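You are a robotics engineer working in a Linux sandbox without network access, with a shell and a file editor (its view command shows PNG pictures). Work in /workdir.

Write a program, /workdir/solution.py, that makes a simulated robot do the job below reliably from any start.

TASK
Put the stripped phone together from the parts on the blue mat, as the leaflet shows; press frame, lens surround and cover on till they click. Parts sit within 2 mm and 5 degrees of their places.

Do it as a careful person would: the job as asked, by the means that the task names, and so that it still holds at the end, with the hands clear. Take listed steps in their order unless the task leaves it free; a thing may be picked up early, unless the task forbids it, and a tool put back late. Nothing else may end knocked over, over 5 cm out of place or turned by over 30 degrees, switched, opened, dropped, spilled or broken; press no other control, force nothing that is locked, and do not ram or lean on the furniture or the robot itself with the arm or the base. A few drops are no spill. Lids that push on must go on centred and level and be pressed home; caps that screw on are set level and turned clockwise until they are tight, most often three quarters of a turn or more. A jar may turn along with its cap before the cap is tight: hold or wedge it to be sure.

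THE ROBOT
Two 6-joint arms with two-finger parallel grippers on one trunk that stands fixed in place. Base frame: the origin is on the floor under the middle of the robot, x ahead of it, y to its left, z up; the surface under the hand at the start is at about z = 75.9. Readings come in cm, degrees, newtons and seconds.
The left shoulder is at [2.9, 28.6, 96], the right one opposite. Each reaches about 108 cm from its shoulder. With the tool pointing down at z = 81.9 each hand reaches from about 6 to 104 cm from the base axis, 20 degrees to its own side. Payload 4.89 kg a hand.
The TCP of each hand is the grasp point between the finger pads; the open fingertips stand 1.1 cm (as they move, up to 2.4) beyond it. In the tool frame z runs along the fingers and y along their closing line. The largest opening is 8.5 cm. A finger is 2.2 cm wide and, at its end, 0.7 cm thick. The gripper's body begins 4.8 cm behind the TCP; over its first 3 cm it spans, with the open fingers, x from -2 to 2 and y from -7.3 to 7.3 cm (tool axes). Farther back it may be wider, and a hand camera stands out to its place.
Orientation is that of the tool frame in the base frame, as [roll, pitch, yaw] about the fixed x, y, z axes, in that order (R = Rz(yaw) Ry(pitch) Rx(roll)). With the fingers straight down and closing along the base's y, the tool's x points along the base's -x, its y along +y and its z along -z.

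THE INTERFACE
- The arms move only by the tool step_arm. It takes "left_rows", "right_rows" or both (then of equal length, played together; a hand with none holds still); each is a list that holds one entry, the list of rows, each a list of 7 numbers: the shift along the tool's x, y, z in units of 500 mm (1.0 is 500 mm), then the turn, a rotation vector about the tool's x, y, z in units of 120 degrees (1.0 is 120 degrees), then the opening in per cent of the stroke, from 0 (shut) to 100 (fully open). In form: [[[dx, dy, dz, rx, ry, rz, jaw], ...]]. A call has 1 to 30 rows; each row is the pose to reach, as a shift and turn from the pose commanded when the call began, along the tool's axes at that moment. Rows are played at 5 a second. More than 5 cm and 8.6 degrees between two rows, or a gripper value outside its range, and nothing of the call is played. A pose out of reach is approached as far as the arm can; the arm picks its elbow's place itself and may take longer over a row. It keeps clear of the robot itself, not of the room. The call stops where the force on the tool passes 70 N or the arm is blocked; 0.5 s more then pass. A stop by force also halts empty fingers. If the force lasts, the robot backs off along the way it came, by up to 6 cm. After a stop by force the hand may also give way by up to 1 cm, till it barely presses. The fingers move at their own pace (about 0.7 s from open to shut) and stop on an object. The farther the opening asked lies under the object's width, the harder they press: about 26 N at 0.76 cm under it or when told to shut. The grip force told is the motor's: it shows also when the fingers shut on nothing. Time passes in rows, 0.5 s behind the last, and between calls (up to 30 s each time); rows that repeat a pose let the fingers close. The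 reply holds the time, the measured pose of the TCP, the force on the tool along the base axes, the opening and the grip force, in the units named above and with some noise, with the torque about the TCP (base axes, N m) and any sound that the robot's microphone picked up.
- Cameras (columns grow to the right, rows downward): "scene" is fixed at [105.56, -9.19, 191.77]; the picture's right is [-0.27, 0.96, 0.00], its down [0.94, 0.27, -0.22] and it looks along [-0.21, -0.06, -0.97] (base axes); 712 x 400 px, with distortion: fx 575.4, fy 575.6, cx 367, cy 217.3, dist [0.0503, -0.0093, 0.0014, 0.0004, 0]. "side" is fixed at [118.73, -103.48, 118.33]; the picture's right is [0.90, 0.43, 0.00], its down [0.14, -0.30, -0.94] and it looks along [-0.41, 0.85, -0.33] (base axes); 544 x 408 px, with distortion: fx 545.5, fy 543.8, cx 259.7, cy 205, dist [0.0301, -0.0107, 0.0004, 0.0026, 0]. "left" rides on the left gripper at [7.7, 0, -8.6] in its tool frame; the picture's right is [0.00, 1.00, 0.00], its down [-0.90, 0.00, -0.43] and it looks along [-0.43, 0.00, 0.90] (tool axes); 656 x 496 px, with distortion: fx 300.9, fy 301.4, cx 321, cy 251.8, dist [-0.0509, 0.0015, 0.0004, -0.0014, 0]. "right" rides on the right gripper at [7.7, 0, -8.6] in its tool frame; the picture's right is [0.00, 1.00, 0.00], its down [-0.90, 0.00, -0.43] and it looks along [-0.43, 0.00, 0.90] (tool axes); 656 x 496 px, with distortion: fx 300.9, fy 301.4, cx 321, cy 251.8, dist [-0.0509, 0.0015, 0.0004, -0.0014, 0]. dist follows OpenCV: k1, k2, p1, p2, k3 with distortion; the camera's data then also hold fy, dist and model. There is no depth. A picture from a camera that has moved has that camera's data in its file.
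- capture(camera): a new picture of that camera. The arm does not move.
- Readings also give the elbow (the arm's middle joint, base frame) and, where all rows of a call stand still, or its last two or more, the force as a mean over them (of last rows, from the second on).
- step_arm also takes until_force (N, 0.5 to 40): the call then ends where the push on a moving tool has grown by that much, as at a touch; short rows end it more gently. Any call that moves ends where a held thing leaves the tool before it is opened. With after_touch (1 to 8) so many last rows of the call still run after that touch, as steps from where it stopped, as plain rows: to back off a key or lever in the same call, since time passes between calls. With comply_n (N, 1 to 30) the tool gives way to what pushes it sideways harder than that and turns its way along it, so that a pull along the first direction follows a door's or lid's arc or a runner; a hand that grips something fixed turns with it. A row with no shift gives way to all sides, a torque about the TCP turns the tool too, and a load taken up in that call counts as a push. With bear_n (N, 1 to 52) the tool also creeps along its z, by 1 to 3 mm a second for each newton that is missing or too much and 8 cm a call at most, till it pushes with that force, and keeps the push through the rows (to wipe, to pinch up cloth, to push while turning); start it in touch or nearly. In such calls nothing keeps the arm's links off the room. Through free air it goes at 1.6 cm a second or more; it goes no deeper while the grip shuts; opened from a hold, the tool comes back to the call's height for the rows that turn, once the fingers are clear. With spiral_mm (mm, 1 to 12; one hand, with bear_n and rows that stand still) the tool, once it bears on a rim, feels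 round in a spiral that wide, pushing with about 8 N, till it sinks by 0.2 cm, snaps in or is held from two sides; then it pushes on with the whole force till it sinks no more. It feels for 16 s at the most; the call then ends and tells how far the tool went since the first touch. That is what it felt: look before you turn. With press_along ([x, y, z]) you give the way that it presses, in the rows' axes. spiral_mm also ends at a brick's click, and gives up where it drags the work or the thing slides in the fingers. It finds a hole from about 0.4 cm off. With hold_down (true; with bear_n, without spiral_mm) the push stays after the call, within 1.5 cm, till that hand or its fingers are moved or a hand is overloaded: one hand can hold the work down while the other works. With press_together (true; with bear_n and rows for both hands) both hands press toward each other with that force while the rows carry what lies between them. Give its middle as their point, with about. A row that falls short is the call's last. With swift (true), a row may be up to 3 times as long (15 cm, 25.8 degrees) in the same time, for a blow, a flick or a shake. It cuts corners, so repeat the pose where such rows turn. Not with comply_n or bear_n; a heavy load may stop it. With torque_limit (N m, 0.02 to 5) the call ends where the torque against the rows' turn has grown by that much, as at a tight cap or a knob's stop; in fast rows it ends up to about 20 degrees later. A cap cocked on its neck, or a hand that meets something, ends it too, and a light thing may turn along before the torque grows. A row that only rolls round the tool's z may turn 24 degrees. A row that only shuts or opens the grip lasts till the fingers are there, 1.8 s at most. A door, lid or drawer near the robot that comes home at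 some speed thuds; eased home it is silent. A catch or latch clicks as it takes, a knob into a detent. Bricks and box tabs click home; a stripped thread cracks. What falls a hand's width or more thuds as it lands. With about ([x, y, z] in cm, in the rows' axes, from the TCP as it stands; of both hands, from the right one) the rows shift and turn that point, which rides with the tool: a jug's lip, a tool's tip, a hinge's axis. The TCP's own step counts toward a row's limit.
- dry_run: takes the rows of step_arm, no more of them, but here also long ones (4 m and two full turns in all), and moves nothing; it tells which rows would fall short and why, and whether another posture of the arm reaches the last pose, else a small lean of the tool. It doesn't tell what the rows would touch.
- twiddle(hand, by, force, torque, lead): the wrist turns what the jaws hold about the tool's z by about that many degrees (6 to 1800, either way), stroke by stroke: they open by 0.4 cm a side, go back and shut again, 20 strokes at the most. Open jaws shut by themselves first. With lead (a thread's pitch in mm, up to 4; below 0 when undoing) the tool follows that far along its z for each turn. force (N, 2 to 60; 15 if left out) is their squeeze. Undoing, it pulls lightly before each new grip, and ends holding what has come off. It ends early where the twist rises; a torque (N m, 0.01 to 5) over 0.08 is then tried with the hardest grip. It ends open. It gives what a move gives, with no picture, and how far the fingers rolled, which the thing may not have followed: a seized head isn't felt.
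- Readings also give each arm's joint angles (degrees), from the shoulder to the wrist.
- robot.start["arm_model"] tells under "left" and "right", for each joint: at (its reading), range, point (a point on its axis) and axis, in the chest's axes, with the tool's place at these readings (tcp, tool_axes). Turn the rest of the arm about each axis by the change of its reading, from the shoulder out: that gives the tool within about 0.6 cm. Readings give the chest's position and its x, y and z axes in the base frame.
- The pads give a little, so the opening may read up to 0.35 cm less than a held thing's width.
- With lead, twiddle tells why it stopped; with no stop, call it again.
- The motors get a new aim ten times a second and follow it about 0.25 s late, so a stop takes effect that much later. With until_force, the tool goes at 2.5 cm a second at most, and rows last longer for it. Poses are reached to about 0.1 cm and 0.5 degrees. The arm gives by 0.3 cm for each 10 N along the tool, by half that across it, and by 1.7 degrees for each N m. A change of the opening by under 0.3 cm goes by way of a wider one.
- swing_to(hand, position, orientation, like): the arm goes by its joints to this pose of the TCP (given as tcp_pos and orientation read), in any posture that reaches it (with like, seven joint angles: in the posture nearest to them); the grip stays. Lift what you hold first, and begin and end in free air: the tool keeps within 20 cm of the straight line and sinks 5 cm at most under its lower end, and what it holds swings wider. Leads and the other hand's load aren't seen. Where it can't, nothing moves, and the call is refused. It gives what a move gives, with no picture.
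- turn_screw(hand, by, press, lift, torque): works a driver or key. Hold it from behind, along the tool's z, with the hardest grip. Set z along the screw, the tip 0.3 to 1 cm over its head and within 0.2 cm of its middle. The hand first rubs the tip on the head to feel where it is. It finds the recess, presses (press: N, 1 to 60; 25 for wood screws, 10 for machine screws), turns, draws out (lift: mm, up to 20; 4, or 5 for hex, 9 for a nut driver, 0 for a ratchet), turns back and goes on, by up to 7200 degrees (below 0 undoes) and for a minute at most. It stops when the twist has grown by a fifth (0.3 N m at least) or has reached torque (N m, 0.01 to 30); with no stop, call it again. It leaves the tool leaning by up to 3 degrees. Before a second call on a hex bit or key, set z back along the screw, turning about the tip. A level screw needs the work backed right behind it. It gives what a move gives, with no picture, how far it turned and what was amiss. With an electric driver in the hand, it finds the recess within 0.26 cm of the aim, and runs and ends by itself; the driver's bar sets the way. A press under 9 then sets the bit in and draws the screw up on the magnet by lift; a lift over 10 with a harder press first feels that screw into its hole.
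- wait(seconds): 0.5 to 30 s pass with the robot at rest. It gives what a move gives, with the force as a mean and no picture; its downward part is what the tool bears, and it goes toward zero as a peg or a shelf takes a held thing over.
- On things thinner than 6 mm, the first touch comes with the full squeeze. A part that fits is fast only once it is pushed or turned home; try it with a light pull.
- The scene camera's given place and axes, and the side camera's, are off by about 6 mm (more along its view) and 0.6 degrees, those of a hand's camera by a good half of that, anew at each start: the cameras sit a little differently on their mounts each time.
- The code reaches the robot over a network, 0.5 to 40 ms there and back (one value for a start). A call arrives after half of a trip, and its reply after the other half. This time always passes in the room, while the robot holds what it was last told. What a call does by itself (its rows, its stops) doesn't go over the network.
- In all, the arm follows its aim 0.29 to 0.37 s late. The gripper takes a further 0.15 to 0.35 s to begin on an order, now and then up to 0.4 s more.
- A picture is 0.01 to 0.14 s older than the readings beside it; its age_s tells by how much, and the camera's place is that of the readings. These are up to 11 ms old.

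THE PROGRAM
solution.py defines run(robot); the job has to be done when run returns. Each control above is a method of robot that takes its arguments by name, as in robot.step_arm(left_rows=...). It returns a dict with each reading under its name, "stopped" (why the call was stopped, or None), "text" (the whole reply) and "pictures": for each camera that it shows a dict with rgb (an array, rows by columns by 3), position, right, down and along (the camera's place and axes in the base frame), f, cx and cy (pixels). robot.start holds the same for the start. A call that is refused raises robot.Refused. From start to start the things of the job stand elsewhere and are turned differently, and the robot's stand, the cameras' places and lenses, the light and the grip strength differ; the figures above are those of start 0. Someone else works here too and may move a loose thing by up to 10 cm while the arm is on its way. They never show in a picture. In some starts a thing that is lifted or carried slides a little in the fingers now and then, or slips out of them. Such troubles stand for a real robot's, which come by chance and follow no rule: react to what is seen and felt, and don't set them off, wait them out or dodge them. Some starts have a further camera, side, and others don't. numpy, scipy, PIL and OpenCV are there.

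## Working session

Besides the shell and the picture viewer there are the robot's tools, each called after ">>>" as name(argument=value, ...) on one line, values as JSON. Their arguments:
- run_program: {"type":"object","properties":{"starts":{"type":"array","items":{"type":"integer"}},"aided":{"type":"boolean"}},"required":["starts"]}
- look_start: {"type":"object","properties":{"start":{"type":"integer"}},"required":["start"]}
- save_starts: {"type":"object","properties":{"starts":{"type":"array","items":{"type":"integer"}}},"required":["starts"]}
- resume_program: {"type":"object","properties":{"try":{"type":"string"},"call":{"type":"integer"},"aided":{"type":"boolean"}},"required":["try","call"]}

Start 0 reads:
clock: 0.0
left_tcp_pos: [53.32, 17.35, 102.8]
left_orientation: [-180.0, 0.0, -180.0]
left_force: [0.5, 0.6, -0.4]
left_moment: [0.02, 0.0, 0.02]
left_grip_width: 8.51
left_finger_force: 0.0
left_joint angles: [13.0, 5.5, 0.0, 101.2, 106.7, 90.0, 13.0]
left_elbow: [9.91, 40.31, 138.37]
right_tcp_pos: [64.29, -33.09, 107.32]
right_orientation: [-180.0, 0.0, 180.0]
right_force: [0.3, -0.1, -0.7]
right_moment: [0.02, 0.01, 0.01]
right_grip_width: 8.52
right_finger_force: 0.0
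right_joint angles: [-4.4, 11.8, 0.0, 87.1, 98.9, 90.0, -4.4]
right_elbow: [14.74, -41.76, 137.67]
chest position: [-0.0, -0.0, 95.97]
chest axes: [[1.0, -0.0002, 0.0], [0.0002, 1.0, 0.0], [0.0, 0.0, 1.0]]
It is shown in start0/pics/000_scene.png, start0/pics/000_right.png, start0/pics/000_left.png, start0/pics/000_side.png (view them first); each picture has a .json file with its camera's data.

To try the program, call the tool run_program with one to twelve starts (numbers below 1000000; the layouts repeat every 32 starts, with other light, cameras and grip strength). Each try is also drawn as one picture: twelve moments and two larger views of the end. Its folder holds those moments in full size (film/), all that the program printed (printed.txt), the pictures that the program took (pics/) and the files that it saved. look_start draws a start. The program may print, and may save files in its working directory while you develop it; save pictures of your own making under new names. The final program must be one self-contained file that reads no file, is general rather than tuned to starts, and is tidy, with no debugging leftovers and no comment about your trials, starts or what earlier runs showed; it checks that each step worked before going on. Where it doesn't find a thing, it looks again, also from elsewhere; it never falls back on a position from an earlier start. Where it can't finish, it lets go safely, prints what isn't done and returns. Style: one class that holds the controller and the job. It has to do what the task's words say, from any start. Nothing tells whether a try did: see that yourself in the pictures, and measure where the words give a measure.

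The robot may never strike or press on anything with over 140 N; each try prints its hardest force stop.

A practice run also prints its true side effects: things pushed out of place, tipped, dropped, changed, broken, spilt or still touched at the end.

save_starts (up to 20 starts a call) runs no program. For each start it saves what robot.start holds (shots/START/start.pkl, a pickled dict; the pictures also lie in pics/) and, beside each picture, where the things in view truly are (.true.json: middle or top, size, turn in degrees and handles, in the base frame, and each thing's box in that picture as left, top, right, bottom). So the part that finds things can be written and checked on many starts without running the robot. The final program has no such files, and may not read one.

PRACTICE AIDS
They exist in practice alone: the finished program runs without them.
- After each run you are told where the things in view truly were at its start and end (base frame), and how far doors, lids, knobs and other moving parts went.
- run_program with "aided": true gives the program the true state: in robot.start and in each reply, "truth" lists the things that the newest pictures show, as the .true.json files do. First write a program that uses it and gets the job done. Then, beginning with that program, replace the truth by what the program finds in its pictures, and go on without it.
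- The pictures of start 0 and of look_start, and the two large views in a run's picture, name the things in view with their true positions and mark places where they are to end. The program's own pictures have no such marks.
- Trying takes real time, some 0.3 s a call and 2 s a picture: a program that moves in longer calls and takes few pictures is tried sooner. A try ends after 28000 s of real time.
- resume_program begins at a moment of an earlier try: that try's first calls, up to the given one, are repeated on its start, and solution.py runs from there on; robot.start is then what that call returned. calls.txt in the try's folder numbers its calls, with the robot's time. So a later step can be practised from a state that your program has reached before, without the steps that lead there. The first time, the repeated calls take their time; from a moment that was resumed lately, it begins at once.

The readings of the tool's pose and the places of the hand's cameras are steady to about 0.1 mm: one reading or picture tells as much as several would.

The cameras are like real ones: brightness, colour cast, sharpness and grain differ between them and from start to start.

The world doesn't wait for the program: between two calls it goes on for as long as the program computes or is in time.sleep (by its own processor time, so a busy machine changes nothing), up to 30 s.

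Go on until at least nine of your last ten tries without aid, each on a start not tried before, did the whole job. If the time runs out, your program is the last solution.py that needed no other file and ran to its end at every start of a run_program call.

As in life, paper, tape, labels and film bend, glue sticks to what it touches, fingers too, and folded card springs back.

```bash
cd /workdir; ls -laR . | head -50; cat start0/pics/*.json | head -200; nproc; free -g; python3 -c "import cv2, numpy, scipy; print(cv2.__version__, numpy.__version__, scipy.__version__)"
```

```text
.:
total 16
drwxr-xr-x  4 agent agent 4096 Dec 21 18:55 .
drwxr-xr-x 22 root  root  4096 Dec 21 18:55 ..
drwxr-xr-x  2 agent agent 4096 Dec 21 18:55 pics
drwxr-xr-x  3 agent agent 4096 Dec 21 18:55 start0

./pics:
total 8
drwxr-xr-x 2 agent agent 4096 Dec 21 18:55 .
drwxr-xr-x 4 agent agent 4096 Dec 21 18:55 ..

./start0:
total 12
drwxr-xr-x 3 agent agent 4096 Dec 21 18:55 .
drwxr-xr-x 4 agent agent 4096 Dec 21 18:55 ..
drwxr-xr-x 2 agent agent 4096 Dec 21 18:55 pics

./start0/pics:
total 1592
drwxr-xr-x 2 agent agent   4096 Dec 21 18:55 .
drwxr-xr-x 3 agent agent   4096 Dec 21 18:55 ..
-rw-r--r-- 1 agent agent    269 Jan  1  1970 000_left.json
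-rw-r--r-- 1 agent agent 372916 Jan  1  1970 000_left.png
-rw-r--r-- 1 agent agent    266 Jan  1  1970 000_right.json
-rw-r--r-- 1 agent agent 449124 Jan  1  1970 000_right.png
-rw-r--r-- 1 agent agent    274 Jan  1  1970 000_scene.json
-rw-r--r-- 1 agent agent 454029 Jan  1  1970 000_scene.png
-rw-r--r-- 1 agent agent    276 Jan  1  1970 000_side.json
-rw-r--r-- 1 agent agent 322714 Jan  1  1970 000_side.png
{"position": [45.64, 17.39, 111.39], "right": [-0.0, 1.0, -0.0003], "down": [0.903, 0.0002, 0.4297], "along": [0.4297, -0.0002, -0.903], "f": 300.9, "cx": 321.0, "cy": 251.8, "fy": 301.4, "dist": [-0.0509, 0.0015, 0.0004, -0.0014, 0], "model": "radial", "age_s": 0.029}{"position": [56.63, -33.12, 115.92], "right": [0.0, 1.0, -0.0001], "down": [0.9029, -0.0, 0.4299], "along": [0.4299, -0.0, -0.9029], "f": 300.9, "cx": 321.0, "cy": 251.8, "fy": 301.4, "dist": [-0.0509, 0.0015, 0.0004, -0.0014, 0], "model": "radial", "age_s": 0.035}{"position": [105.56, -9.19, 191.77], "right": [-0.2722, 0.9622, 0.0], "down": [0.938, 0.2653, -0.2229], "along": [-0.2145, -0.0607, -0.9748], "f": 575.4, "cx": 367.0, "cy": 217.3, "fy": 575.6, "dist": [0.0503, -0.0093, 0.0014, 0.0004, 0], "model": "radial", "age_s": 0.032}{"position": [118.73, -103.48, 118.33], "right": [0.9021, 0.4315, 0.0], "down": [0.1427, -0.2984, -0.9437], "along": [-0.4073, 0.8513, -0.3307], "f": 545.5, "cx": 259.7, "cy": 205.0, "fy": 543.8, "dist": [0.0301, -0.0107, 0.0004, 0.0026, 0], "model": "radial", "age_s": 0.028}2
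               total        used        free      shared  buff/cache   available
Mem:               3           0           3           0           0           3
Swap:              0           0           0
4.12.0 2.3.5 1.16.1
```

View /workdir/start0/pics/000_scene.png

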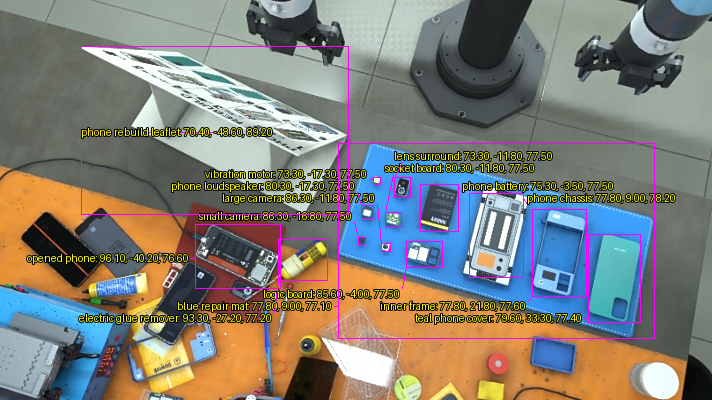

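View /workdir/start0/pics/000_right.png

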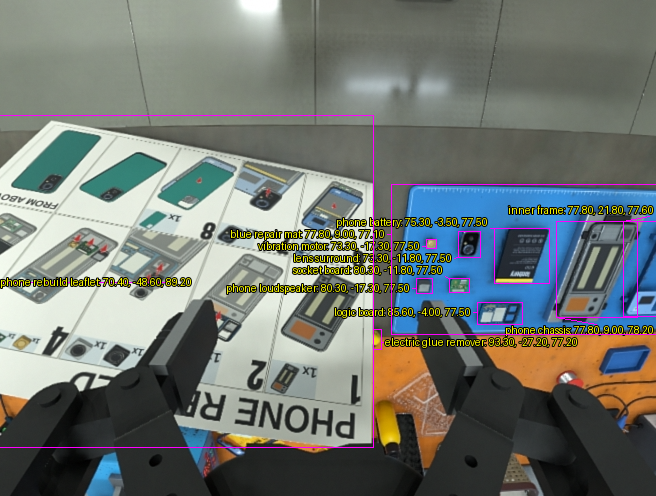

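View /workdir/start0/pics/000_left.png

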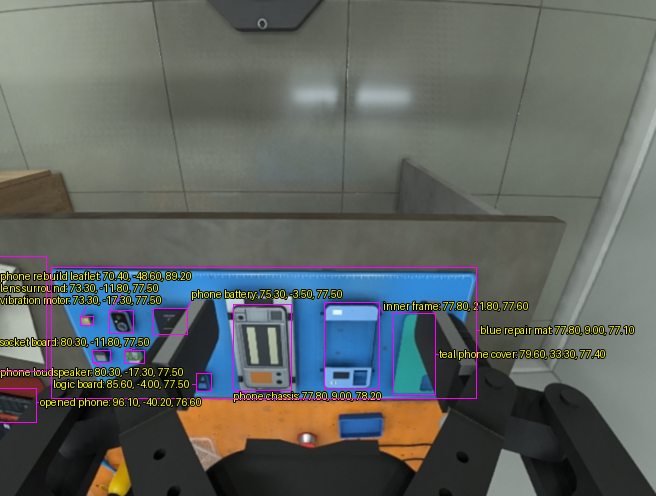

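View /workdir/start0/pics/000_side.png

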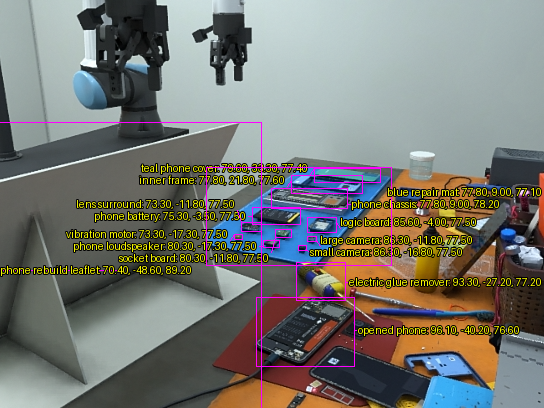

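>>> save_starts(starts=[0,1,2,3,4,5,6,7,8,9,10,11,12,13,14,15,16,17,18,19])

```text
shots/0: start.pkl, pics/000_scene.true.json, pics/000_right.true.json, pics/000_left.true.json, pics/000_side.true.json
shots/1: start.pkl, pics/000_scene.true.json, pics/000_right.true.json, pics/000_left.true.json, pics/000_side.true.json
shots/2: start.pkl, pics/000_scene.true.json, pics/000_right.true.json, pics/000_left.true.json, pics/000_side.true.json
shots/3: start.pkl, pics/000_scene.true.json, pics/000_right.true.json, pics/000_left.true.json, pics/000_side.true.json
shots/4: start.pkl, pics/000_scene.true.json, pics/000_right.true.json, pics/000_left.true.json, pics/000_side.true.json
shots/5: start.pkl, pics/000_scene.true.json, pics/000_right.true.json, pics/000_left.true.json, pics/000_side.true.json
shots/6: start.pkl, pics/000_scene.true.json, pics/000_right.true.json, pics/000_left.true.json, pics/000_side.true.json
shots/7: start.pkl, pics/000_scene.true.json, pics/000_right.true.json, pics/000_left.true.json, pics/000_side.true.json
shots/8: start.pkl, pics/000_scene.true.json, pics/000_right.true.json, pics/000_left.true.json, pics/000_side.true.json
shots/9: start.pkl, pics/000_scene.true.json, pics/000_right.true.json, pics/000_left.true.json, pics/000_side.true.json
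shots/10: start.pkl, pics/000_scene.true.json, pics/000_right.true.json, pics/000_left.true.json, pics/000_side.true.json
shots/11: start.pkl, pics/000_scene.true.json, pics/000_right.true.json, pics/000_left.true.json, pics/000_side.true.json
shots/12: start.pkl, pics/000_scene.true.json, pics/000_right.true.json, pics/000_left.true.json, pics/000_side.true.json
shots/13: start.pkl, pics/000_scene.true.json, pics/000_right.true.json, pics/000_left.true.json, pics/000_side.true.json
shots/14: start.pkl, pics/000_scene.true.json, pics/000_right.true.json, pics/000_left.true.json, pics/000_side.true.json
shots/15: start.pkl, pics/000_scene.true.json, pics/000_right.true.json, pics/000_left.true.json, pics/000_side.true.json
shots/16: start.pkl, pics/000_scene.true.json, pics/000_right.true.json, pics/000_left.true.json, pics/000_side.true.json
shots/17: start.pkl, pics/000_scene.true.json, pics/000_right.true.json, pics/000_left.true.json, pics/000_side.true.json
shots/18: start.pkl, pics/000_scene.true.json, pics/000_right.true.json, pics/000_left.true.json, pics/000_side.true.json
shots/19: start.pkl, pics/000_scene.true.json, pics/000_right.true.json, pics/000_left.true.json, pics/000_side.true.json
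```

>>> look_start(start=1)

```text
clock: 0.0
left_tcp_pos: [53.32, 27.74, 104.71]
left_orientation: [-180.0, 0.0, 180.0]
left_force: [0.0, 0.1, 0.7]
left_moment: [-0.01, -0.01, -0.02]
left_grip_width: 8.53
left_finger_force: 0.0
left_joint angles: [1.0, -0.6, 0.0, 104.8, 104.2, 90.0, 1.0]
left_elbow: [5.83, 41.22, 138.57]
right_tcp_pos: [54.11, -26.4, 107.73]
right_orientation: [180.0, 0.0, 180.0]
right_force: [0.0, -0.1, 0.0]
right_moment: [0.0, 0.01, -0.01]
right_grip_width: 8.52
right_finger_force: 0.1
right_joint angles: [2.6, 0.2, 0.0, 99.5, 99.6, 90.0, 2.6]
right_elbow: [6.14, -41.29, 138.47]
chest position: [-0.01, -0.01, 96.01]
chest axes: [[1.0, -0.0002, 0.0], [0.0002, 1.0, 0.0], [0.0, 0.0, 1.0]]
pictures: runs/002_start1/pics/000_scene.png, runs/002_start1/pics/000_right.png, runs/002_start1/pics/000_left.png, runs/002_start1/pics/000_side.png
```

>>> save_starts(starts=[20,21,22,23,24,25,26,27,28,29,30,31])

```text
shots/20: start.pkl, pics/000_scene.true.json, pics/000_right.true.json, pics/000_left.true.json, pics/000_side.true.json
shots/21: start.pkl, pics/000_scene.true.json, pics/000_right.true.json, pics/000_left.true.json, pics/000_side.true.json
shots/22: start.pkl, pics/000_scene.true.json, pics/000_right.true.json, pics/000_left.true.json, pics/000_side.true.json
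shots/23: start.pkl, pics/000_scene.true.json, pics/000_right.true.json, pics/000_left.true.json, pics/000_side.true.json
shots/24: start.pkl, pics/000_scene.true.json, pics/000_right.true.json, pics/000_left.true.json, pics/000_side.true.json
shots/25: start.pkl, pics/000_scene.true.json, pics/000_right.true.json, pics/000_left.true.json, pics/000_side.true.json
shots/26: start.pkl, pics/000_scene.true.json, pics/000_right.true.json, pics/000_left.true.json, pics/000_side.true.json
shots/27: start.pkl, pics/000_scene.true.json, pics/000_right.true.json, pics/000_left.true.json, pics/000_side.true.json
shots/28: start.pkl, pics/000_scene.true.json, pics/000_right.true.json, pics/000_left.true.json, pics/000_side.true.json
shots/29: start.pkl, pics/000_scene.true.json, pics/000_right.true.json, pics/000_left.true.json, pics/000_side.true.json
shots/30: start.pkl, pics/000_scene.true.json, pics/000_right.true.json, pics/000_left.true.json, pics/000_side.true.json
shots/31: start.pkl, pics/000_scene.true.json, pics/000_right.true.json, pics/000_left.true.json, pics/000_side.true.json
```

```bash
cd /workdir; ls shots/0 shots/0/pics; cat shots/0/pics/000_scene.true.json; python3 -c "
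import pickle
d=pickle.load(open('shots/0/start.pkl','rb'))
for k,v in d.items():
    if k=='pictures':
        for c,p in v.items(): print(c,{a:(b if a!='rgb' else b.shape) for a,b in p.items()})
    else: print(k,':',v)
"
```

```text
shots/0:
pics
start.pkl

shots/0/pics:
000_left.json
000_left.png
000_left.true.json
000_right.json
000_right.png
000_right.true.json
000_scene.json
000_scene.png
000_scene.true.json
000_side.json
000_side.png
000_side.true.json
{"time_s": 0.0, "things": [{"name": "logic board", "centre": [85.6, -4.0, 77.5], "size": [6.7, 4.0, 0.3], "yaw": -90.0, "tilt": 0, "foot_top_z": [77.3, 77.6], "box": [406, 241, 442, 267]}, {"name": "large camera", "centre": [86.3, -11.8, 77.5], "size": [1.4, 1.4, 0.4], "yaw": -90.0, "tilt": 0, "foot_top_z": [77.3, 77.7], "box": [381, 243, 390, 251]}, {"name": "small camera", "centre": [86.3, -16.8, 77.5], "size": [1.2, 1.2, 0.4], "yaw": -90.0, "tilt": 0, "foot_top_z": [77.3, 77.7], "box": [358, 237, 365, 244]}, {"name": "socket board", "centre": [80.3, -11.8, 77.5], "size": [2.8, 2.3, 0.4], "yaw": -90.0, "tilt": 0, "foot_top_z": [77.3, 77.7], "box": [385, 212, 401, 226]}, {"name": "phone loudspeaker", "centre": [80.3, -17.3, 77.5], "size": [2.0, 2.3, 0.4], "yaw": -90.0, "tilt": 0, "foot_top_z": [77.3, 77.7], "box": [361, 205, 373, 218]}, {"name": "vibration motor", "centre": [73.3, -17.3, 77.5], "size": [1.2, 1.2, 0.4], "yaw": -90.0, "tilt": 0, "foot_top_z": [77.3, 77.7], "box": [373, 177, 380, 184]}, {"name": "phone battery", "centre": [75.3, -3.5, 77.5], "size": [5.9, 8.6, 0.4], "yaw": -90.0, "tilt": 0, "foot_top_z": [77.3, 77.7], "box": [420, 184, 458, 231]}, {"name": "inner frame", "centre": [77.8, 21.8, 77.6], "size": [7.6, 16.4, 0.6], "yaw": -90.0, "tilt": 0, "foot_top_z": [77.3, 77.9], "box": [532, 209, 586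, 296]}, {"name": "lens surround", "centre": [73.3, -11.8, 77.5], "size": [2.6, 3.9, 0.5], "yaw": -90.0, "tilt": 0, "foot_top_z": [77.3, 77.8], "box": [394, 177, 410, 197]}, {"name": "teal phone cover", "centre": [79.6, 33.3, 77.4], "size": [7.4, 16.2, 0.1], "yaw": -90.0, "tilt": 0, "foot_top_z": [77.3, 77.4], "box": [588, 234, 640, 322]}, {"name": "phone rebuild leaflet", "centre": [70.4, -48.6, 89.2], "size": [42.0, 19.3, 26.5], "yaw": -101.0, "tilt": 0, "foot_top_z": [75.9, 102.4], "box": [81, 46, 348, 214]}, {"name": "phone chassis", "centre": [77.8, 9.0, 78.2], "size": [7.6, 16.4, 0.5], "yaw": -90.0, "tilt": 0, "foot_top_z": [77.9, 78.4], "box": [469, 193, 523, 277]}, {"name": "blue repair mat", "centre": [77.8, 9.0, 77.1], "size": [60.0, 25.0, 2.4], "yaw": -90.0, "tilt": 0, "foot_top_z": [75.9, 78.3], "box": [338, 143, 654, 338]}, {"name": "electric glue remover", "centre": [93.3, -27.2, 77.2], "size": [10.1, 3.6, 2.5], "yaw": -38.0, "tilt": 0, "foot_top_z": [76.0, 78.5], "box": [278, 239, 327, 280]}, {"name": "opened phone", "centre": [96.1, -40.2, 76.6], "size": [7.4, 16.0, 0.7], "yaw": -9.0, "tilt": 0, "foot_top_z": [76.2, 76.9], "box": [195, 224, 280, 288]}]}stopped : None
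text : clock: 0.0
left_tcp_pos: [53.32, 17.35, 102.8]
left_orientation: [-180.0, 0.0, -180.0]
left_force: [0.5, 0.6, -0.4]
left_moment: [0.02, 0.0, 0.02]
left_grip_width: 8.51
left_finger_force: 0.0
left_joint angles: [13.0, 5.5, 0.0, 101.2, 106.7, 90.0, 13.0]
left_elbow: [9.91, 40.31, 138.37]
right_tcp_pos: [64.29, -33.09, 107.32]
right_orientation: [-180.0, 0.0, 180.0]
right_force: [0.3, -0.1, -0.7]
right_moment: [0.02, 0.01, 0.01]
right_grip_width: 8.52
right_finger_force: 0.0
right_joint angles: [-4.4, 11.8, 0.0, 87.1, 98.9, 90.0, -4.4]
right_elbow: [14.74, -41.76, 137.67]
chest position: [-0.0, -0.0, 95.97]
chest axes: [[1.0, -0.0002, 0.0], [0.0002, 1.0, 0.0], [0.0, 0.0, 1.0]]
clock : 0.0
left_tcp_pos : [53.32, 17.35, 102.8]
left_orientation : [-180.0, 0.0, -180.0]
left_force : [0.5, 0.6, -0.4]
left_moment : [0.02, 0.0, 0.02]
left_grip_width : 8.51
left_finger_force : 0.0
left_joint angles : [13.0, 5.5, 0.0, 101.2, 106.7, 90.0, 13.0]
left_elbow : [9.91, 40.31, 138.37]
right_tcp_pos : [64.29, -33.09, 107.32]
right_orientation : [-180.0, 0.0, 180.0]
right_force : [0.3, -0.1, -0.7]
right_moment : [0.02, 0.01, 0.01]
right_grip_width : 8.52
right_finger_force : 0.0
right_joint angles : [-4.4, 11.8, 0.0, 87.1, 98.9, 90.0, -4.4]
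right_elbow : [14.74, -41.76, 137.67]
chest position : [-0.0, -0.0, 95.97]
chest axes : [[1.0, -0.0002, 0.0], [0.0002, 1.0, 0.0], [0.0, 0.0, 1.0]]
scene {'position': array([105.56,  -9.19, 191.77]), 'right': array([-0.2722,  0.9622,  0.    ]), 'down': array([ 0.938 ,  0.2653, -0.2229]), 'along': array([-0.2145, -0.0607, -0.9748]), 'f': 575.4, 'cx': 367.0, 'cy': 217.3, 'fy': 575.6, 'dist': array([ 0.0503, -0.0093,  0.0014,  0.0004,  0.    ]), 'model': 'radial', 'age_s': 0.032, 'rgb': (400, 712, 3)}
right {'position': array([ 56.63, -33.12, 115.92]), 'right': array([ 0.e+00,  1.e+00, -1.e-04]), 'down': array([ 0.9029, -0.    ,  0.4299]), 'along': array([ 0.4299, -0.    , -0.9029]), 'f': 300.9, 'cx': 321.0, 'cy': 251.8, 'fy': 301.4, 'dist': array([-0.0509,  0.0015,  0.0004, -0.0014,  0.    ]), 'model': 'radial', 'age_s': 0.035, 'rgb': (496, 656, 3)}
left {'position': array([ 45.64,  17.39, 111.39]), 'right': array([-0.e+00,  1.e+00, -3.e-04]), 'down': array([9.030e-01, 2.000e-04, 4.297e-01]), 'along': array([ 4.297e-01, -2.000e-04, -9.030e-01]), 'f': 300.9, 'cx': 321.0, 'cy': 251.8, 'fy': 301.4, 'dist': array([-0.0509,  0.0015,  0.0004, -0.0014,  0.    ]), 'model': 'radial', 'age_s': 0.029, 'rgb': (496, 656, 3)}
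side {'position': array([ 118.73, -103.48,  118.33]), 'right': array([0.9021, 0.4315, 0.    ]), 'down': array([ 0.1427, -0.2984, -0.9437]), 'along': array([-0.4073,  0.8513, -0.3307]), 'f': 545.5, 'cx': 259.7, 'cy': 205.0, 'fy': 543.8, 'dist': array([ 0.0301, -0.0107,  0.0004,  0.0026,  0.    ]), 'model': 'radial', 'age_s': 0.028, 'rgb': (408, 544, 3)}
arm_model : {'left': {'at': [12.98, 5.53, 0.0, 101.21, 106.74, 90.0, 12.97], 'range': [[-170.0, 170.0], [-95.0, 112.0], [0.0, 0.0], [2.0, 164.0], [-66.0, 273.0], [-170.0, 170.0], [-175.0, 175.0]], 'point': [[6.0, 42.0, 0.0], [2.9, 28.55, 0.0], [2.9, 28.55, 0.0], [9.83, 40.4, 42.3], [46.41, 31.97, 31.01], [43.56, 19.59, 31.01], [53.3, 17.35, 21.01]], 'axis': [[0.0, 0.0, -1.0], [0.2246, 0.9745, 0.0], [0.0, 0.0, 0.0], [0.2246, 0.9745, 0.0], [-0.2246, -0.9745, 0.0], [0.9745, -0.2246, 0.0], [0.0, 0.0001, 1.0]], 'slides': [False, False, False, False, False, False, False], 'tcp': [53.3, 17.35, 6.81], 'tool_axes': [[-1.0, 0.0002, 0.0], [0.0002, 1.0, -0.0001], [0.0, -0.0001, -1.0]]}, 'right': {'at': [-4.42, 11.82, 0.0, 87.1, 98.92, 90.01, -4.41], 'range': [[-170.0, 170.0], [-95.0, 112.0], [0.0, 0.0], [2.0, 164.0], [-66.0, 273.0], [-170.0, 170.0], [-175.0, 175.0]], 'point': [[6.0, -42.0, 0.0], [7.06, -28.24, 0.0], [7.06, -28.24, 0.0], [14.73, -41.97, 41.6], [53.34, -44.96, 35.52], [54.32, -32.3, 35.52], [64.29, -33.07, 25.52]], 'axis': [[0.0, 0.0, 1.0], [0.0771, 0.997, 0.0], [0.0, 0.0, 0.0], [0.0771, 0.997, 0.0], [-0.0771, -0.997, 0.0], [-0.997, 0.0771, 0.0], [0.0, -0.0001, -1.0]], 'slides': [False, False, False, False, False, False, False], 'tcp': [64.29, -33.07, 11.32], 'tool_axes': [[-1.0, 0.0002, 0.0], [0.0002, 1.0, -0.0001], [0.0, -0.0001, -1.0]]}}
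```

```bash
cd /workdir; python3 -c "
import pickle,json,glob
for s in range(32):
    d=pickle.load(open(f'shots/{s}/start.pkl','rb'))
    T={}
    for f in glob.glob(f'shots/{s}/pics/*.true.json'):
        for t in json.load(open(f))['things']: T[t['name']]=t
    print('==',s,list(d['pictures']),d['left_tcp_pos'],d['right_tcp_pos'],d['chest position'])
    print('   '+'; '.join(f\"{n.replace('phone ','')[:9]} {t['centre'][0]},{t['centre'][1]},{t['centre'][2]} y{t['yaw']:.0f}\" for n,t in sorted(T.items())))
"
python3 -c "
import cv2,numpy as np
ims=[cv2.resize(cv2.imread(f'/workdir/shots/{s}/pics/000_scene.png'),(480,270)) for s in range(32)]
for k in range(2):
    cv2.imwrite(f'/workdir/pics/scenes{k}.png',np.vstack([np.hstack(ims[k*16+r*4:k*16+r*4+4]) for r in range(4)]))
"
```

```text
== 0 ['scene', 'right', 'left', 'side'] [53.32, 17.35, 102.8] [64.29, -33.09, 107.32] [-0.0, -0.0, 95.97]
   blue repa 77.8,9.0,77.1 y-90; electric  93.3,-27.2,77.2 y-38; inner fra 77.8,21.8,77.6 y-90; large cam 86.3,-11.8,77.5 y-90; lens surr 73.3,-11.8,77.5 y-90; logic boa 85.6,-4.0,77.5 y-90; opened ph 96.1,-40.2,76.6 y-9; battery 75.3,-3.5,77.5 y-90; chassis 77.8,9.0,78.2 y-90; loudspeak 80.3,-17.3,77.5 y-90; rebuild l 70.4,-48.6,89.2 y-101; small cam 86.3,-16.8,77.5 y-90; socket bo 80.3,-11.8,77.5 y-90; teal cove 79.6,33.3,77.4 y-90; vibration 73.3,-17.3,77.5 y-90
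== 1 ['scene', 'right', 'left', 'side'] [53.32, 27.74, 104.71] [54.11, -26.4, 107.73] [-0.01, -0.01, 96.01]
   blue repa 77.8,19.0,77.1 y-90; inner fra 77.8,31.8,77.6 y-90; large cam 86.3,-1.8,77.5 y-90; lens surr 73.3,-1.8,77.5 y-90; logic boa 85.6,6.0,77.5 y-90; battery 75.3,6.5,77.5 y-90; chassis 77.8,19.0,78.2 y-90; loudspeak 80.3,-7.3,77.5 y-90; rebuild l 69.6,-38.0,89.2 y-105; small cam 86.3,-6.8,77.5 y-90; socket bo 80.3,-1.8,77.5 y-90; teal cove 79.6,43.3,77.4 y-90; vibration 73.3,-7.3,77.5 y-90
== 2 ['scene', 'right', 'left', 'side'] [54.2, 14.31, 110.86] [57.63, -34.04, 104.3] [-0.0, 0.0, 95.99]
   blue repa 77.8,4.0,77.1 y-90; electric  93.3,-32.2,77.2 y-38; inner fra 77.8,16.8,77.6 y-90; large cam 86.3,-16.8,77.5 y-90; lens surr 73.3,-16.8,77.5 y-90; logic boa 85.6,-9.0,77.5 y-90; battery 75.3,-8.5,77.5 y-90; chassis 77.8,4.0,78.2 y-90; loudspeak 80.3,-22.3,77.5 y-90; rebuild l 71.2,-54.1,89.2 y-99; small cam 86.3,-21.8,77.5 y-90; socket bo 80.3,-16.8,77.5 y-90; teal cove 79.6,28.3,77.4 y-90; vibration 73.3,-22.3,77.5 y-90
== 3 ['scene', 'right', 'left', 'side'] [58.83, 21.81, 102.49] [68.67, -31.94, 103.69] [-0.01, 0.02, 96.0]Traceback (most recent call last):
  File "<string>", line 9, in <module>
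    print('   '+'; '.join(f"{n.replace('phone ','')[:9]} {t['centre'][0]},{t['centre'][1]},{t['centre'][2]} y{t['yaw']:.0f}" for n,t in sorted(T.items())))
                ~~~~~~~~~^^^^^^^^^^^^^^^^^^^^^^^^^^^^^^^^^^^^^^^^^^^^^^^^^^^^^^^^^^^^^^^^^^^^^^^^^^^^^^^^^^^^^^^^^^^^^^^^^^^^^^^^^^^^^^^^^^^^^^^^^^^^^^^^^
  File "<string>", line 9, in <genexpr>
    print('   '+'; '.join(f"{n.replace('phone ','')[:9]} {t['centre'][0]},{t['centre'][1]},{t['centre'][2]} y{t['yaw']:.0f}" for n,t in sorted(T.items())))
                                                                                                              ~^^^^^^^
KeyError: 'yaw'
```

View /workdir/pics/scenes0.png

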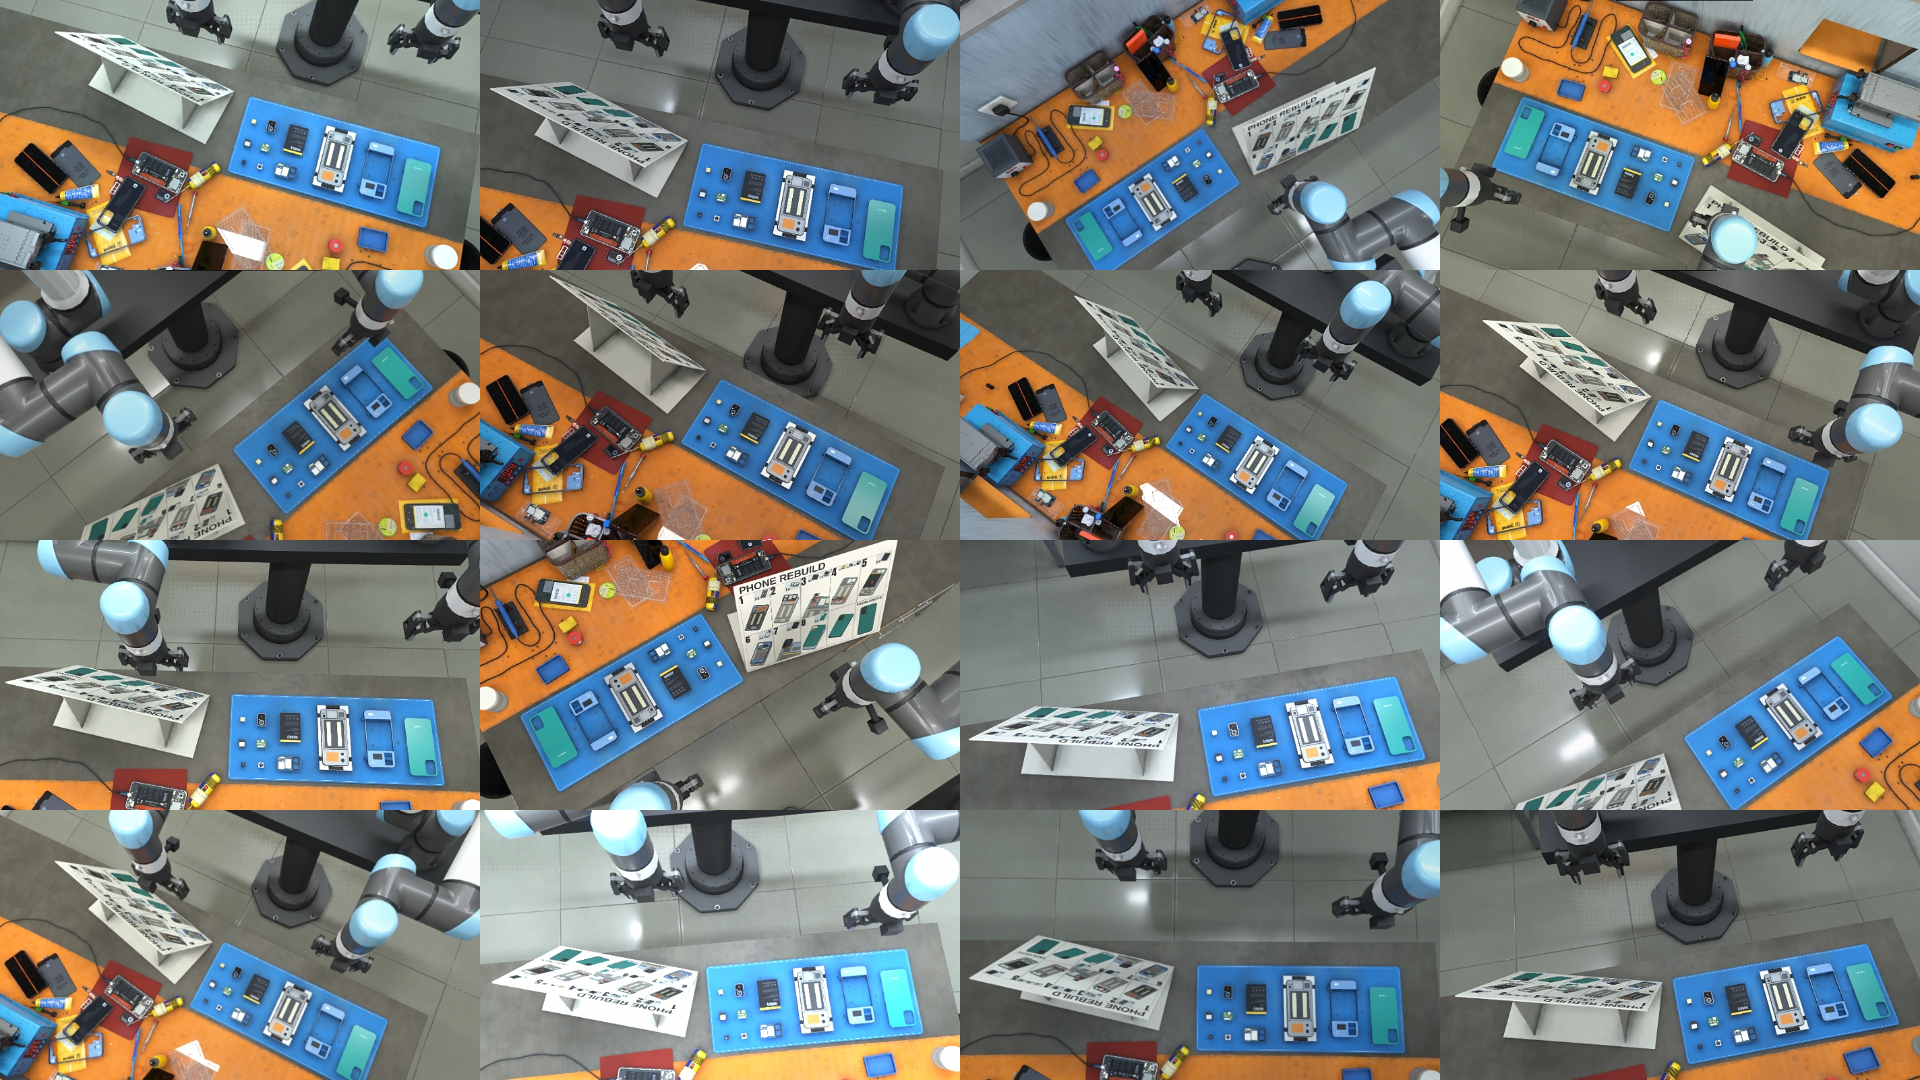

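```bash
cd /workdir; python3 -c "
import pickle,json,glob
import numpy as np
names=set()
for s in range(32):
    d=pickle.load(open(f'shots/{s}/start.pkl','rb'))
    T={}
    for f in glob.glob(f'shots/{s}/pics/*.true.json'):
        for t in json.load(open(f))['things']: T[t['name']]=t
    names|=set(T)
    m=T['blue repair mat']; l=T.get('phone rebuild leaflet',{})
    c=np.array(m['centre'][:2])
    rel=' '.join('%.1f,%.1f'%tuple(np.array(T[n]['centre'][:2])-c)+('' if T[n].get('yaw')==-90 else '(%s)'%T[n].get('yaw')) if n in T else '-' for n in ['phone chassis','logic board','large camera','small camera','socket board','phone loudspeaker','vibration motor','phone battery','inner frame','lens surround','teal phone cover'])
    print(s,len(d['pictures']),d['left_tcp_pos'],d['right_tcp_pos'],d['chest position'][2],'mat',m['centre'],m.get('yaw'),'leaf',l.get('centre'),l.get('yaw'))
    if s in (0,1) or rel!=last: print('    ',rel)
    last=rel
print(names)
"

```

```text
0 4 [53.32, 17.35, 102.8] [64.29, -33.09, 107.32] 95.97 mat [77.8, 9.0, 77.1] -90.0 leaf [70.4, -48.6, 89.2] -101.0
     0.0,0.0 7.8,-13.0 8.5,-20.8 8.5,-25.8 2.5,-20.8 2.5,-26.3 -4.5,-26.3 -2.5,-12.5 0.0,12.8 -4.5,-20.8 1.8,24.3
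1 4 [53.32, 27.74, 104.71] [54.11, -26.4, 107.73] 96.01 mat [77.8, 19.0, 77.1] -90.0 leaf [69.6, -38.0, 89.2] -105.0
     0.0,0.0 7.8,-13.0 8.5,-20.8 8.5,-25.8 2.5,-20.8 2.5,-26.3 -4.5,-26.3 -2.5,-12.5 0.0,12.8 -4.5,-20.8 1.8,24.3
2 4 [54.2, 14.31, 110.86] [57.63, -34.04, 104.3] 95.99 mat [77.8, 4.0, 77.1] -90.0 leaf [71.2, -54.1, 89.2] -99.0
3 4 [58.83, 21.81, 102.49] [68.67, -31.94, 103.69] 96.0 mat [72.8, 9.0, 77.1] -90.0 leaf [64.7, -46.8, 89.2] -103.0
4 4 [60.33, 18.4, 101.71] [52.47, -30.93, 108.99] 96.01 mat [72.8, 9.0, 77.1] -90.0 leaf [65.0, -49.6, 89.2] -104.0
5 4 [50.96, 23.31, 105.36] [63.67, -20.52, 107.16] 96.02 mat [72.8, 24.0, 77.1] -90.0 leaf [66.2, -33.6, 89.2] -99.0
6 4 [52.94, 18.42, 110.17] [51.84, -21.29, 105.77] 95.99 mat [77.8, 19.0, 77.1] -90.0 leaf [69.2, -36.1, 89.2] -104.0
7 4 [62.3, 28.39, 104.2] [49.38, -26.53, 107.94] 95.99 mat [72.8, 14.0, 77.1] -90.0 leaf [64.7, -41.5, 89.2] -105.0
8 4 [59.89, 25.23, 106.98] [67.29, -36.97, 102.35] 96.0 mat [77.8, 9.0, 77.1] -90.0 leaf [70.9, -49.8, 89.2] -102.0
9 4 [52.56, 19.47, 107.83] [51.33, -22.53, 101.92] 96.01 mat [82.8, 19.0, 77.1] -90.0 leaf [76.4, -35.7, 89.2] -104.0
10 4 [57.26, 17.93, 106.11] [50.77, -23.72, 111.31] 96.0 mat [82.8, 9.0, 77.1] -90.0 leaf [75.1, -49.1, 89.2] -103.0
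11 4 [53.34, 17.25, 111.27] [54.52, -31.87, 110.47] 96.01 mat [77.8, 9.0, 77.1] -90.0 leaf [69.8, -51.0, 89.2] -105.0
12 4 [63.13, 28.02, 101.87] [65.92, -20.97, 104.21] 96.0 mat [77.8, 24.0, 77.1] -90.0 leaf [71.5, -32.0, 89.2] -104.0
13 4 [63.58, 34.35, 101.83] [54.02, -14.97, 108.88] 95.99 mat [77.8, 24.0, 77.1] -90.0 leaf [69.9, -31.2, 89.2] -106.0
14 4 [61.81, 21.01, 107.48] [51.9, -29.03, 106.51] 96.0 mat [82.8, 14.0, 77.1] -90.0 leaf [75.6, -45.4, 89.2] -103.0
15 4 [53.32, 17.35, 108.11] [50.29, -33.56, 111.1] 96.0 mat [77.8, 9.0, 77.1] -90.0 leaf [69.5, -46.7, 89.2] -106.0
16 4 [58.82, 26.74, 101.36] [67.57, -26.41, 104.29] 96.0 mat [82.8, 14.0, 77.1] -90.0 leaf [75.1, -46.2, 89.2] -101.0
17 4 [57.31, 34.1, 103.68] [60.63, -15.38, 103.91] 96.01 mat [82.8, 24.0, 77.1] -90.0 leaf [76.3, -36.2, 89.2] -100.0
18 4 [65.63, 30.45, 105.85] [61.78, -24.11, 109.52] 96.0 mat [82.8, 24.0, 77.1] -90.0 leaf [75.9, -31.8, 89.2] -101.0
19 4 [59.3, 32.92, 107.31] [55.41, -26.34, 106.55] 95.99 mat [72.8, 19.0, 77.1] -90.0 leaf [65.8, -35.7, 89.2] -103.0Traceback (most recent call last):
  File "<string>", line 11, in <module>
    m=T['blue repair mat']; l=T.get('phone rebuild leaflet',{})
      ~^^^^^^^^^^^^^^^^^^^
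KeyError: 'blue repair mat'
```

```bash
cd /workdir; python3 -c "
import pickle,json,glob
import numpy as np
names=set()
last=None
for s in range(20,32):
    d=pickle.load(open(f'shots/{s}/start.pkl','rb'))
    T={}
    for f in glob.glob(f'shots/{s}/pics/*.true.json'):
        for t in json.load(open(f))['things']: T[t['name']]=t
    names|=set(T)
    m=T['phone chassis']; l=T.get('phone rebuild leaflet',{})
    c=np.array(m['centre'][:2])
    rel=' '.join('%.1f,%.1f'%tuple(np.array(T[n]['centre'][:2])-c)+('' if T[n].get('yaw')==-90 else '(%s)'%T[n].get('yaw')) if n in T else '-' for n in ['phone chassis','logic board','large camera','small camera','socket board','phone loudspeaker','vibration motor','phone battery','inner frame','lens surround','teal phone cover'])
    print(s,len(d['pictures']),d['left_tcp_pos'],d['right_tcp_pos'],d['chest position'][2],'mat',m['centre'],m.get('yaw'),'leaf',l.get('centre'),l.get('yaw'))
    if s in (0,1) or rel!=last: print('    ',rel)
    last=rel
print(names)
"

```

```text
Traceback (most recent call last):
  File "<string>", line 12, in <module>
    m=T['phone chassis']; l=T.get('phone rebuild leaflet',{})
      ~^^^^^^^^^^^^^^^^^
KeyError: 'phone chassis'
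```

View /workdir/pics/scenes1.png

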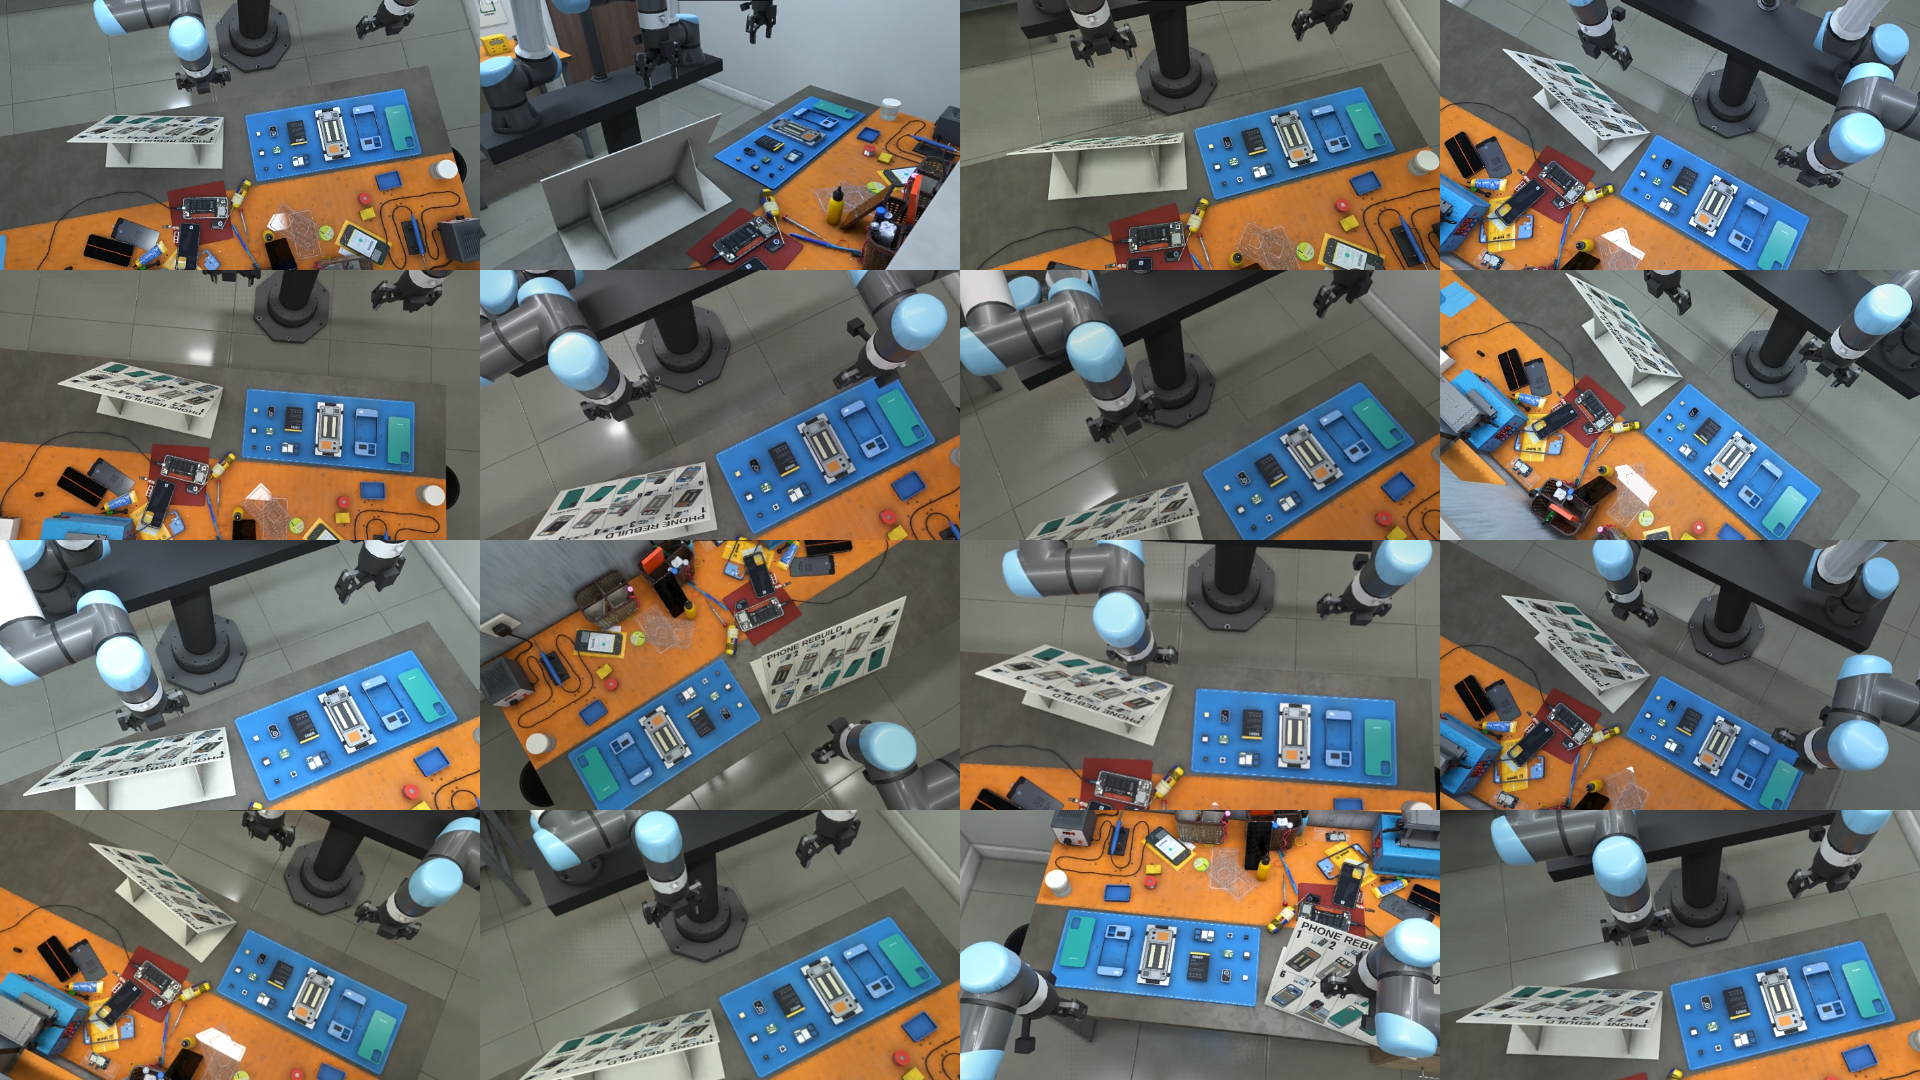

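```bash
cd /workdir; ls -la shots/20/pics shots/25/pics; cat shots/20/pics/000_scene.true.json | head -c 1500; echo; cat shots/21/pics/000_scene.true.json | head -c 600; echo; python3 -c "
import json
for s in range(32):
    print(s,[len(json.load(open(f'shots/{s}/pics/000_{c}.true.json'))['things']) for c in ['scene','left','right','side']],end='; ')
"
```

```text
shots/20/pics:
total 1528
drwxr-xr-x 2 agent agent   4096 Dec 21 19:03 .
drwxr-xr-x 3 agent agent   4096 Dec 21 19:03 ..
-rw-r--r-- 1 agent agent    270 Jan  1  1970 000_left.json
-rw-r--r-- 1 agent agent 402836 Jan  1  1970 000_left.png
-rw-r--r-- 1 agent agent   1590 Jan  1  1970 000_left.true.json
-rw-r--r-- 1 agent agent    271 Jan  1  1970 000_right.json
-rw-r--r-- 1 agent agent 407120 Jan  1  1970 000_right.png
-rw-r--r-- 1 agent agent   1648 Jan  1  1970 000_right.true.json
-rw-r--r-- 1 agent agent    273 Jan  1  1970 000_scene.json
-rw-r--r-- 1 agent agent 394385 Jan  1  1970 000_scene.png
-rw-r--r-- 1 agent agent   1677 Jan  1  1970 000_scene.true.json
-rw-r--r-- 1 agent agent    276 Jan  1  1970 000_side.json
-rw-r--r-- 1 agent agent 310157 Jan  1  1970 000_side.png
-rw-r--r-- 1 agent agent   1619 Jan  1  1970 000_side.true.json

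shots/25/pics:
total 1568
drwxr-xr-x 2 agent agent   4096 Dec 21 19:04 .
drwxr-xr-x 3 agent agent   4096 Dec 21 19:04 ..
-rw-r--r-- 1 agent agent    271 Jan  1  1970 000_left.json
-rw-r--r-- 1 agent agent 405265 Jan  1  1970 000_left.png
-rw-r--r-- 1 agent agent   2099 Jan  1  1970 000_left.true.json
-rw-r--r-- 1 agent agent    270 Jan  1  1970 000_right.json
-rw-r--r-- 1 agent agent 418027 Jan  1  1970 000_right.png
-rw-r--r-- 1 agent agent   2157 Jan  1  1970 000_right.true.json
-rw-r--r-- 1 agent agent    275 Jan  1  1970 000_scene.json
-rw-r--r-- 1 agent agent 435846 Jan  1  1970 000_scene.png
-rw-r--r-- 1 agent agent   2185 Jan  1  1970 000_scene.true.json
-rw-r--r-- 1 agent agent    276 Jan  1  1970 000_side.json
-rw-r--r-- 1 agent agent 298707 Jan  1  1970 000_side.png
-rw-r--r-- 1 agent agent   2156 Jan  1  1970 000_side.true.json
{"time_s": 0.0, "things": [{"name": "logic board", "centre": [90.6, -4.0, 77.5], "size": [6.7, 4.0, 0.3], "yaw": -90.0, "tilt": 0, "foot_top_z": [77.3, 77.6], "box": [417, 255, 445, 273]}, {"name": "large camera", "centre": [91.3, -11.8, 77.5], "size": [1.4, 1.4, 0.4], "yaw": -90.0, "tilt": 0, "foot_top_z": [77.3, 77.7], "box": [395, 261, 401, 267]}, {"name": "small camera", "centre": [91.3, -16.8, 77.5], "size": [1.2, 1.2, 0.4], "yaw": -90.0, "tilt": 0, "foot_top_z": [77.3, 77.7], "box": [374, 260, 379, 265]}, {"name": "socket board", "centre": [85.3, -11.8, 77.5], "size": [2.8, 2.3, 0.4], "yaw": -90.0, "tilt": 0, "foot_top_z": [77.3, 77.7], "box": [394, 234, 406, 244]}, {"name": "phone loudspeaker", "centre": [85.3, -17.3, 77.5], "size": [2.0, 2.3, 0.4], "yaw": -90.0, "tilt": 0, "foot_top_z": [77.3, 77.7], "box": [372, 232, 381, 243]}, {"name": "vibration motor", "centre": [78.3, -17.3, 77.5], "size": [1.2, 1.2, 0.4], "yaw": -90.0, "tilt":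 0, "foot_top_z": [77.3, 77.7], "box": [377, 205, 382, 211]}, {"name": "phone battery", "centre": [80.3, -3.5, 77.5], "size": [5.9, 8.6, 0.4], "yaw": -90.0, "tilt": 0, "foot_top_z": [77.3, 77.7], "box": [423, 203, 450, 240]}, {"name": "inner frame", "centre": [82.8, 21.8, 77.6], "size": [7.6, 16.4, 0.6], "yaw": -90.0, "tilt": 0, "foot_top_z": [77.3, 77.9], "box": [524, 205, 561, 276]}, {"name": "lens surround", "centre": [78.3, -11.8, 77.5], "size": [2.6, 3.9, 0.5], "yaw": -90.0, "tilt": 0, "foot_top_z": [77.3, 77.8], "box": [397, 202, 408
{"time_s": 0.0, "things": [{"name": "logic board", "centre": [85.6, 6.0, 77.5], "size": [6.7, 4.0, 0.3], "yaw": -90.0, "tilt": 0, "foot_top_z": [77.3, 77.6], "box": [454, 313, 492, 346]}, {"name": "large camera", "centre": [86.3, -1.8, 77.5], "size": [1.4, 1.4, 0.4], "yaw": -90.0, "tilt": 0, "foot_top_z": [77.3, 77.7], "box": [434, 346, 444, 356]}, {"name": "small camera", "centre": [86.3, -6.8, 77.5], "size": [1.2, 1.2, 0.4], "yaw": -90.0, "tilt": 0, "foot_top_z": [77.3, 77.7], "box": [411, 359, 419, 367]}, {"name": "socket board", "centre": [80.3, -1.8, 77.5], "size": [2.8, 2.3, 0.4], "yaw":
0 [15, 15, 15, 15]; 1 [13, 13, 13, 13]; 2 [14, 14, 14, 14]; 3 [16, 16, 16, 16]; 4 [16, 16, 16, 16]; 5 [16, 16, 16, 16]; 6 [13, 13, 13, 13]; 7 [16, 16, 16, 16]; 8 [16, 16, 16, 16]; 9 [13, 13, 13, 13]; 10 [13, 13, 13, 13]; 11 [13, 13, 13, 13]; 12 [16, 16, 16, 16]; 13 [14, 14, 14, 14]; 14 [13, 13, 13, 13]; 15 [13, 13, 13, 13]; 16 [15, 15, 15, 15]; 17 [13, 13, 13, 13]; 18 [13, 13, 13, 13]; 19 [13, 13, 13, 13]; 20 [10, 10, 10, 10]; 21 [14, 14, 14, 14]; 22 [13, 13, 13, 13]; 23 [13, 13, 13, 13]; 24 [16, 16, 16, 16]; 25 [13, 13, 13, 13]; 26 [14, 14, 14, 14]; 27 [16, 16, 16, 16]; 28 [13, 13, 13, 13]; 29 [13, 13, 13, 13]; 30 [16, 16, 16, 16]; 31 [14, 14, 14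, 14]; 
```

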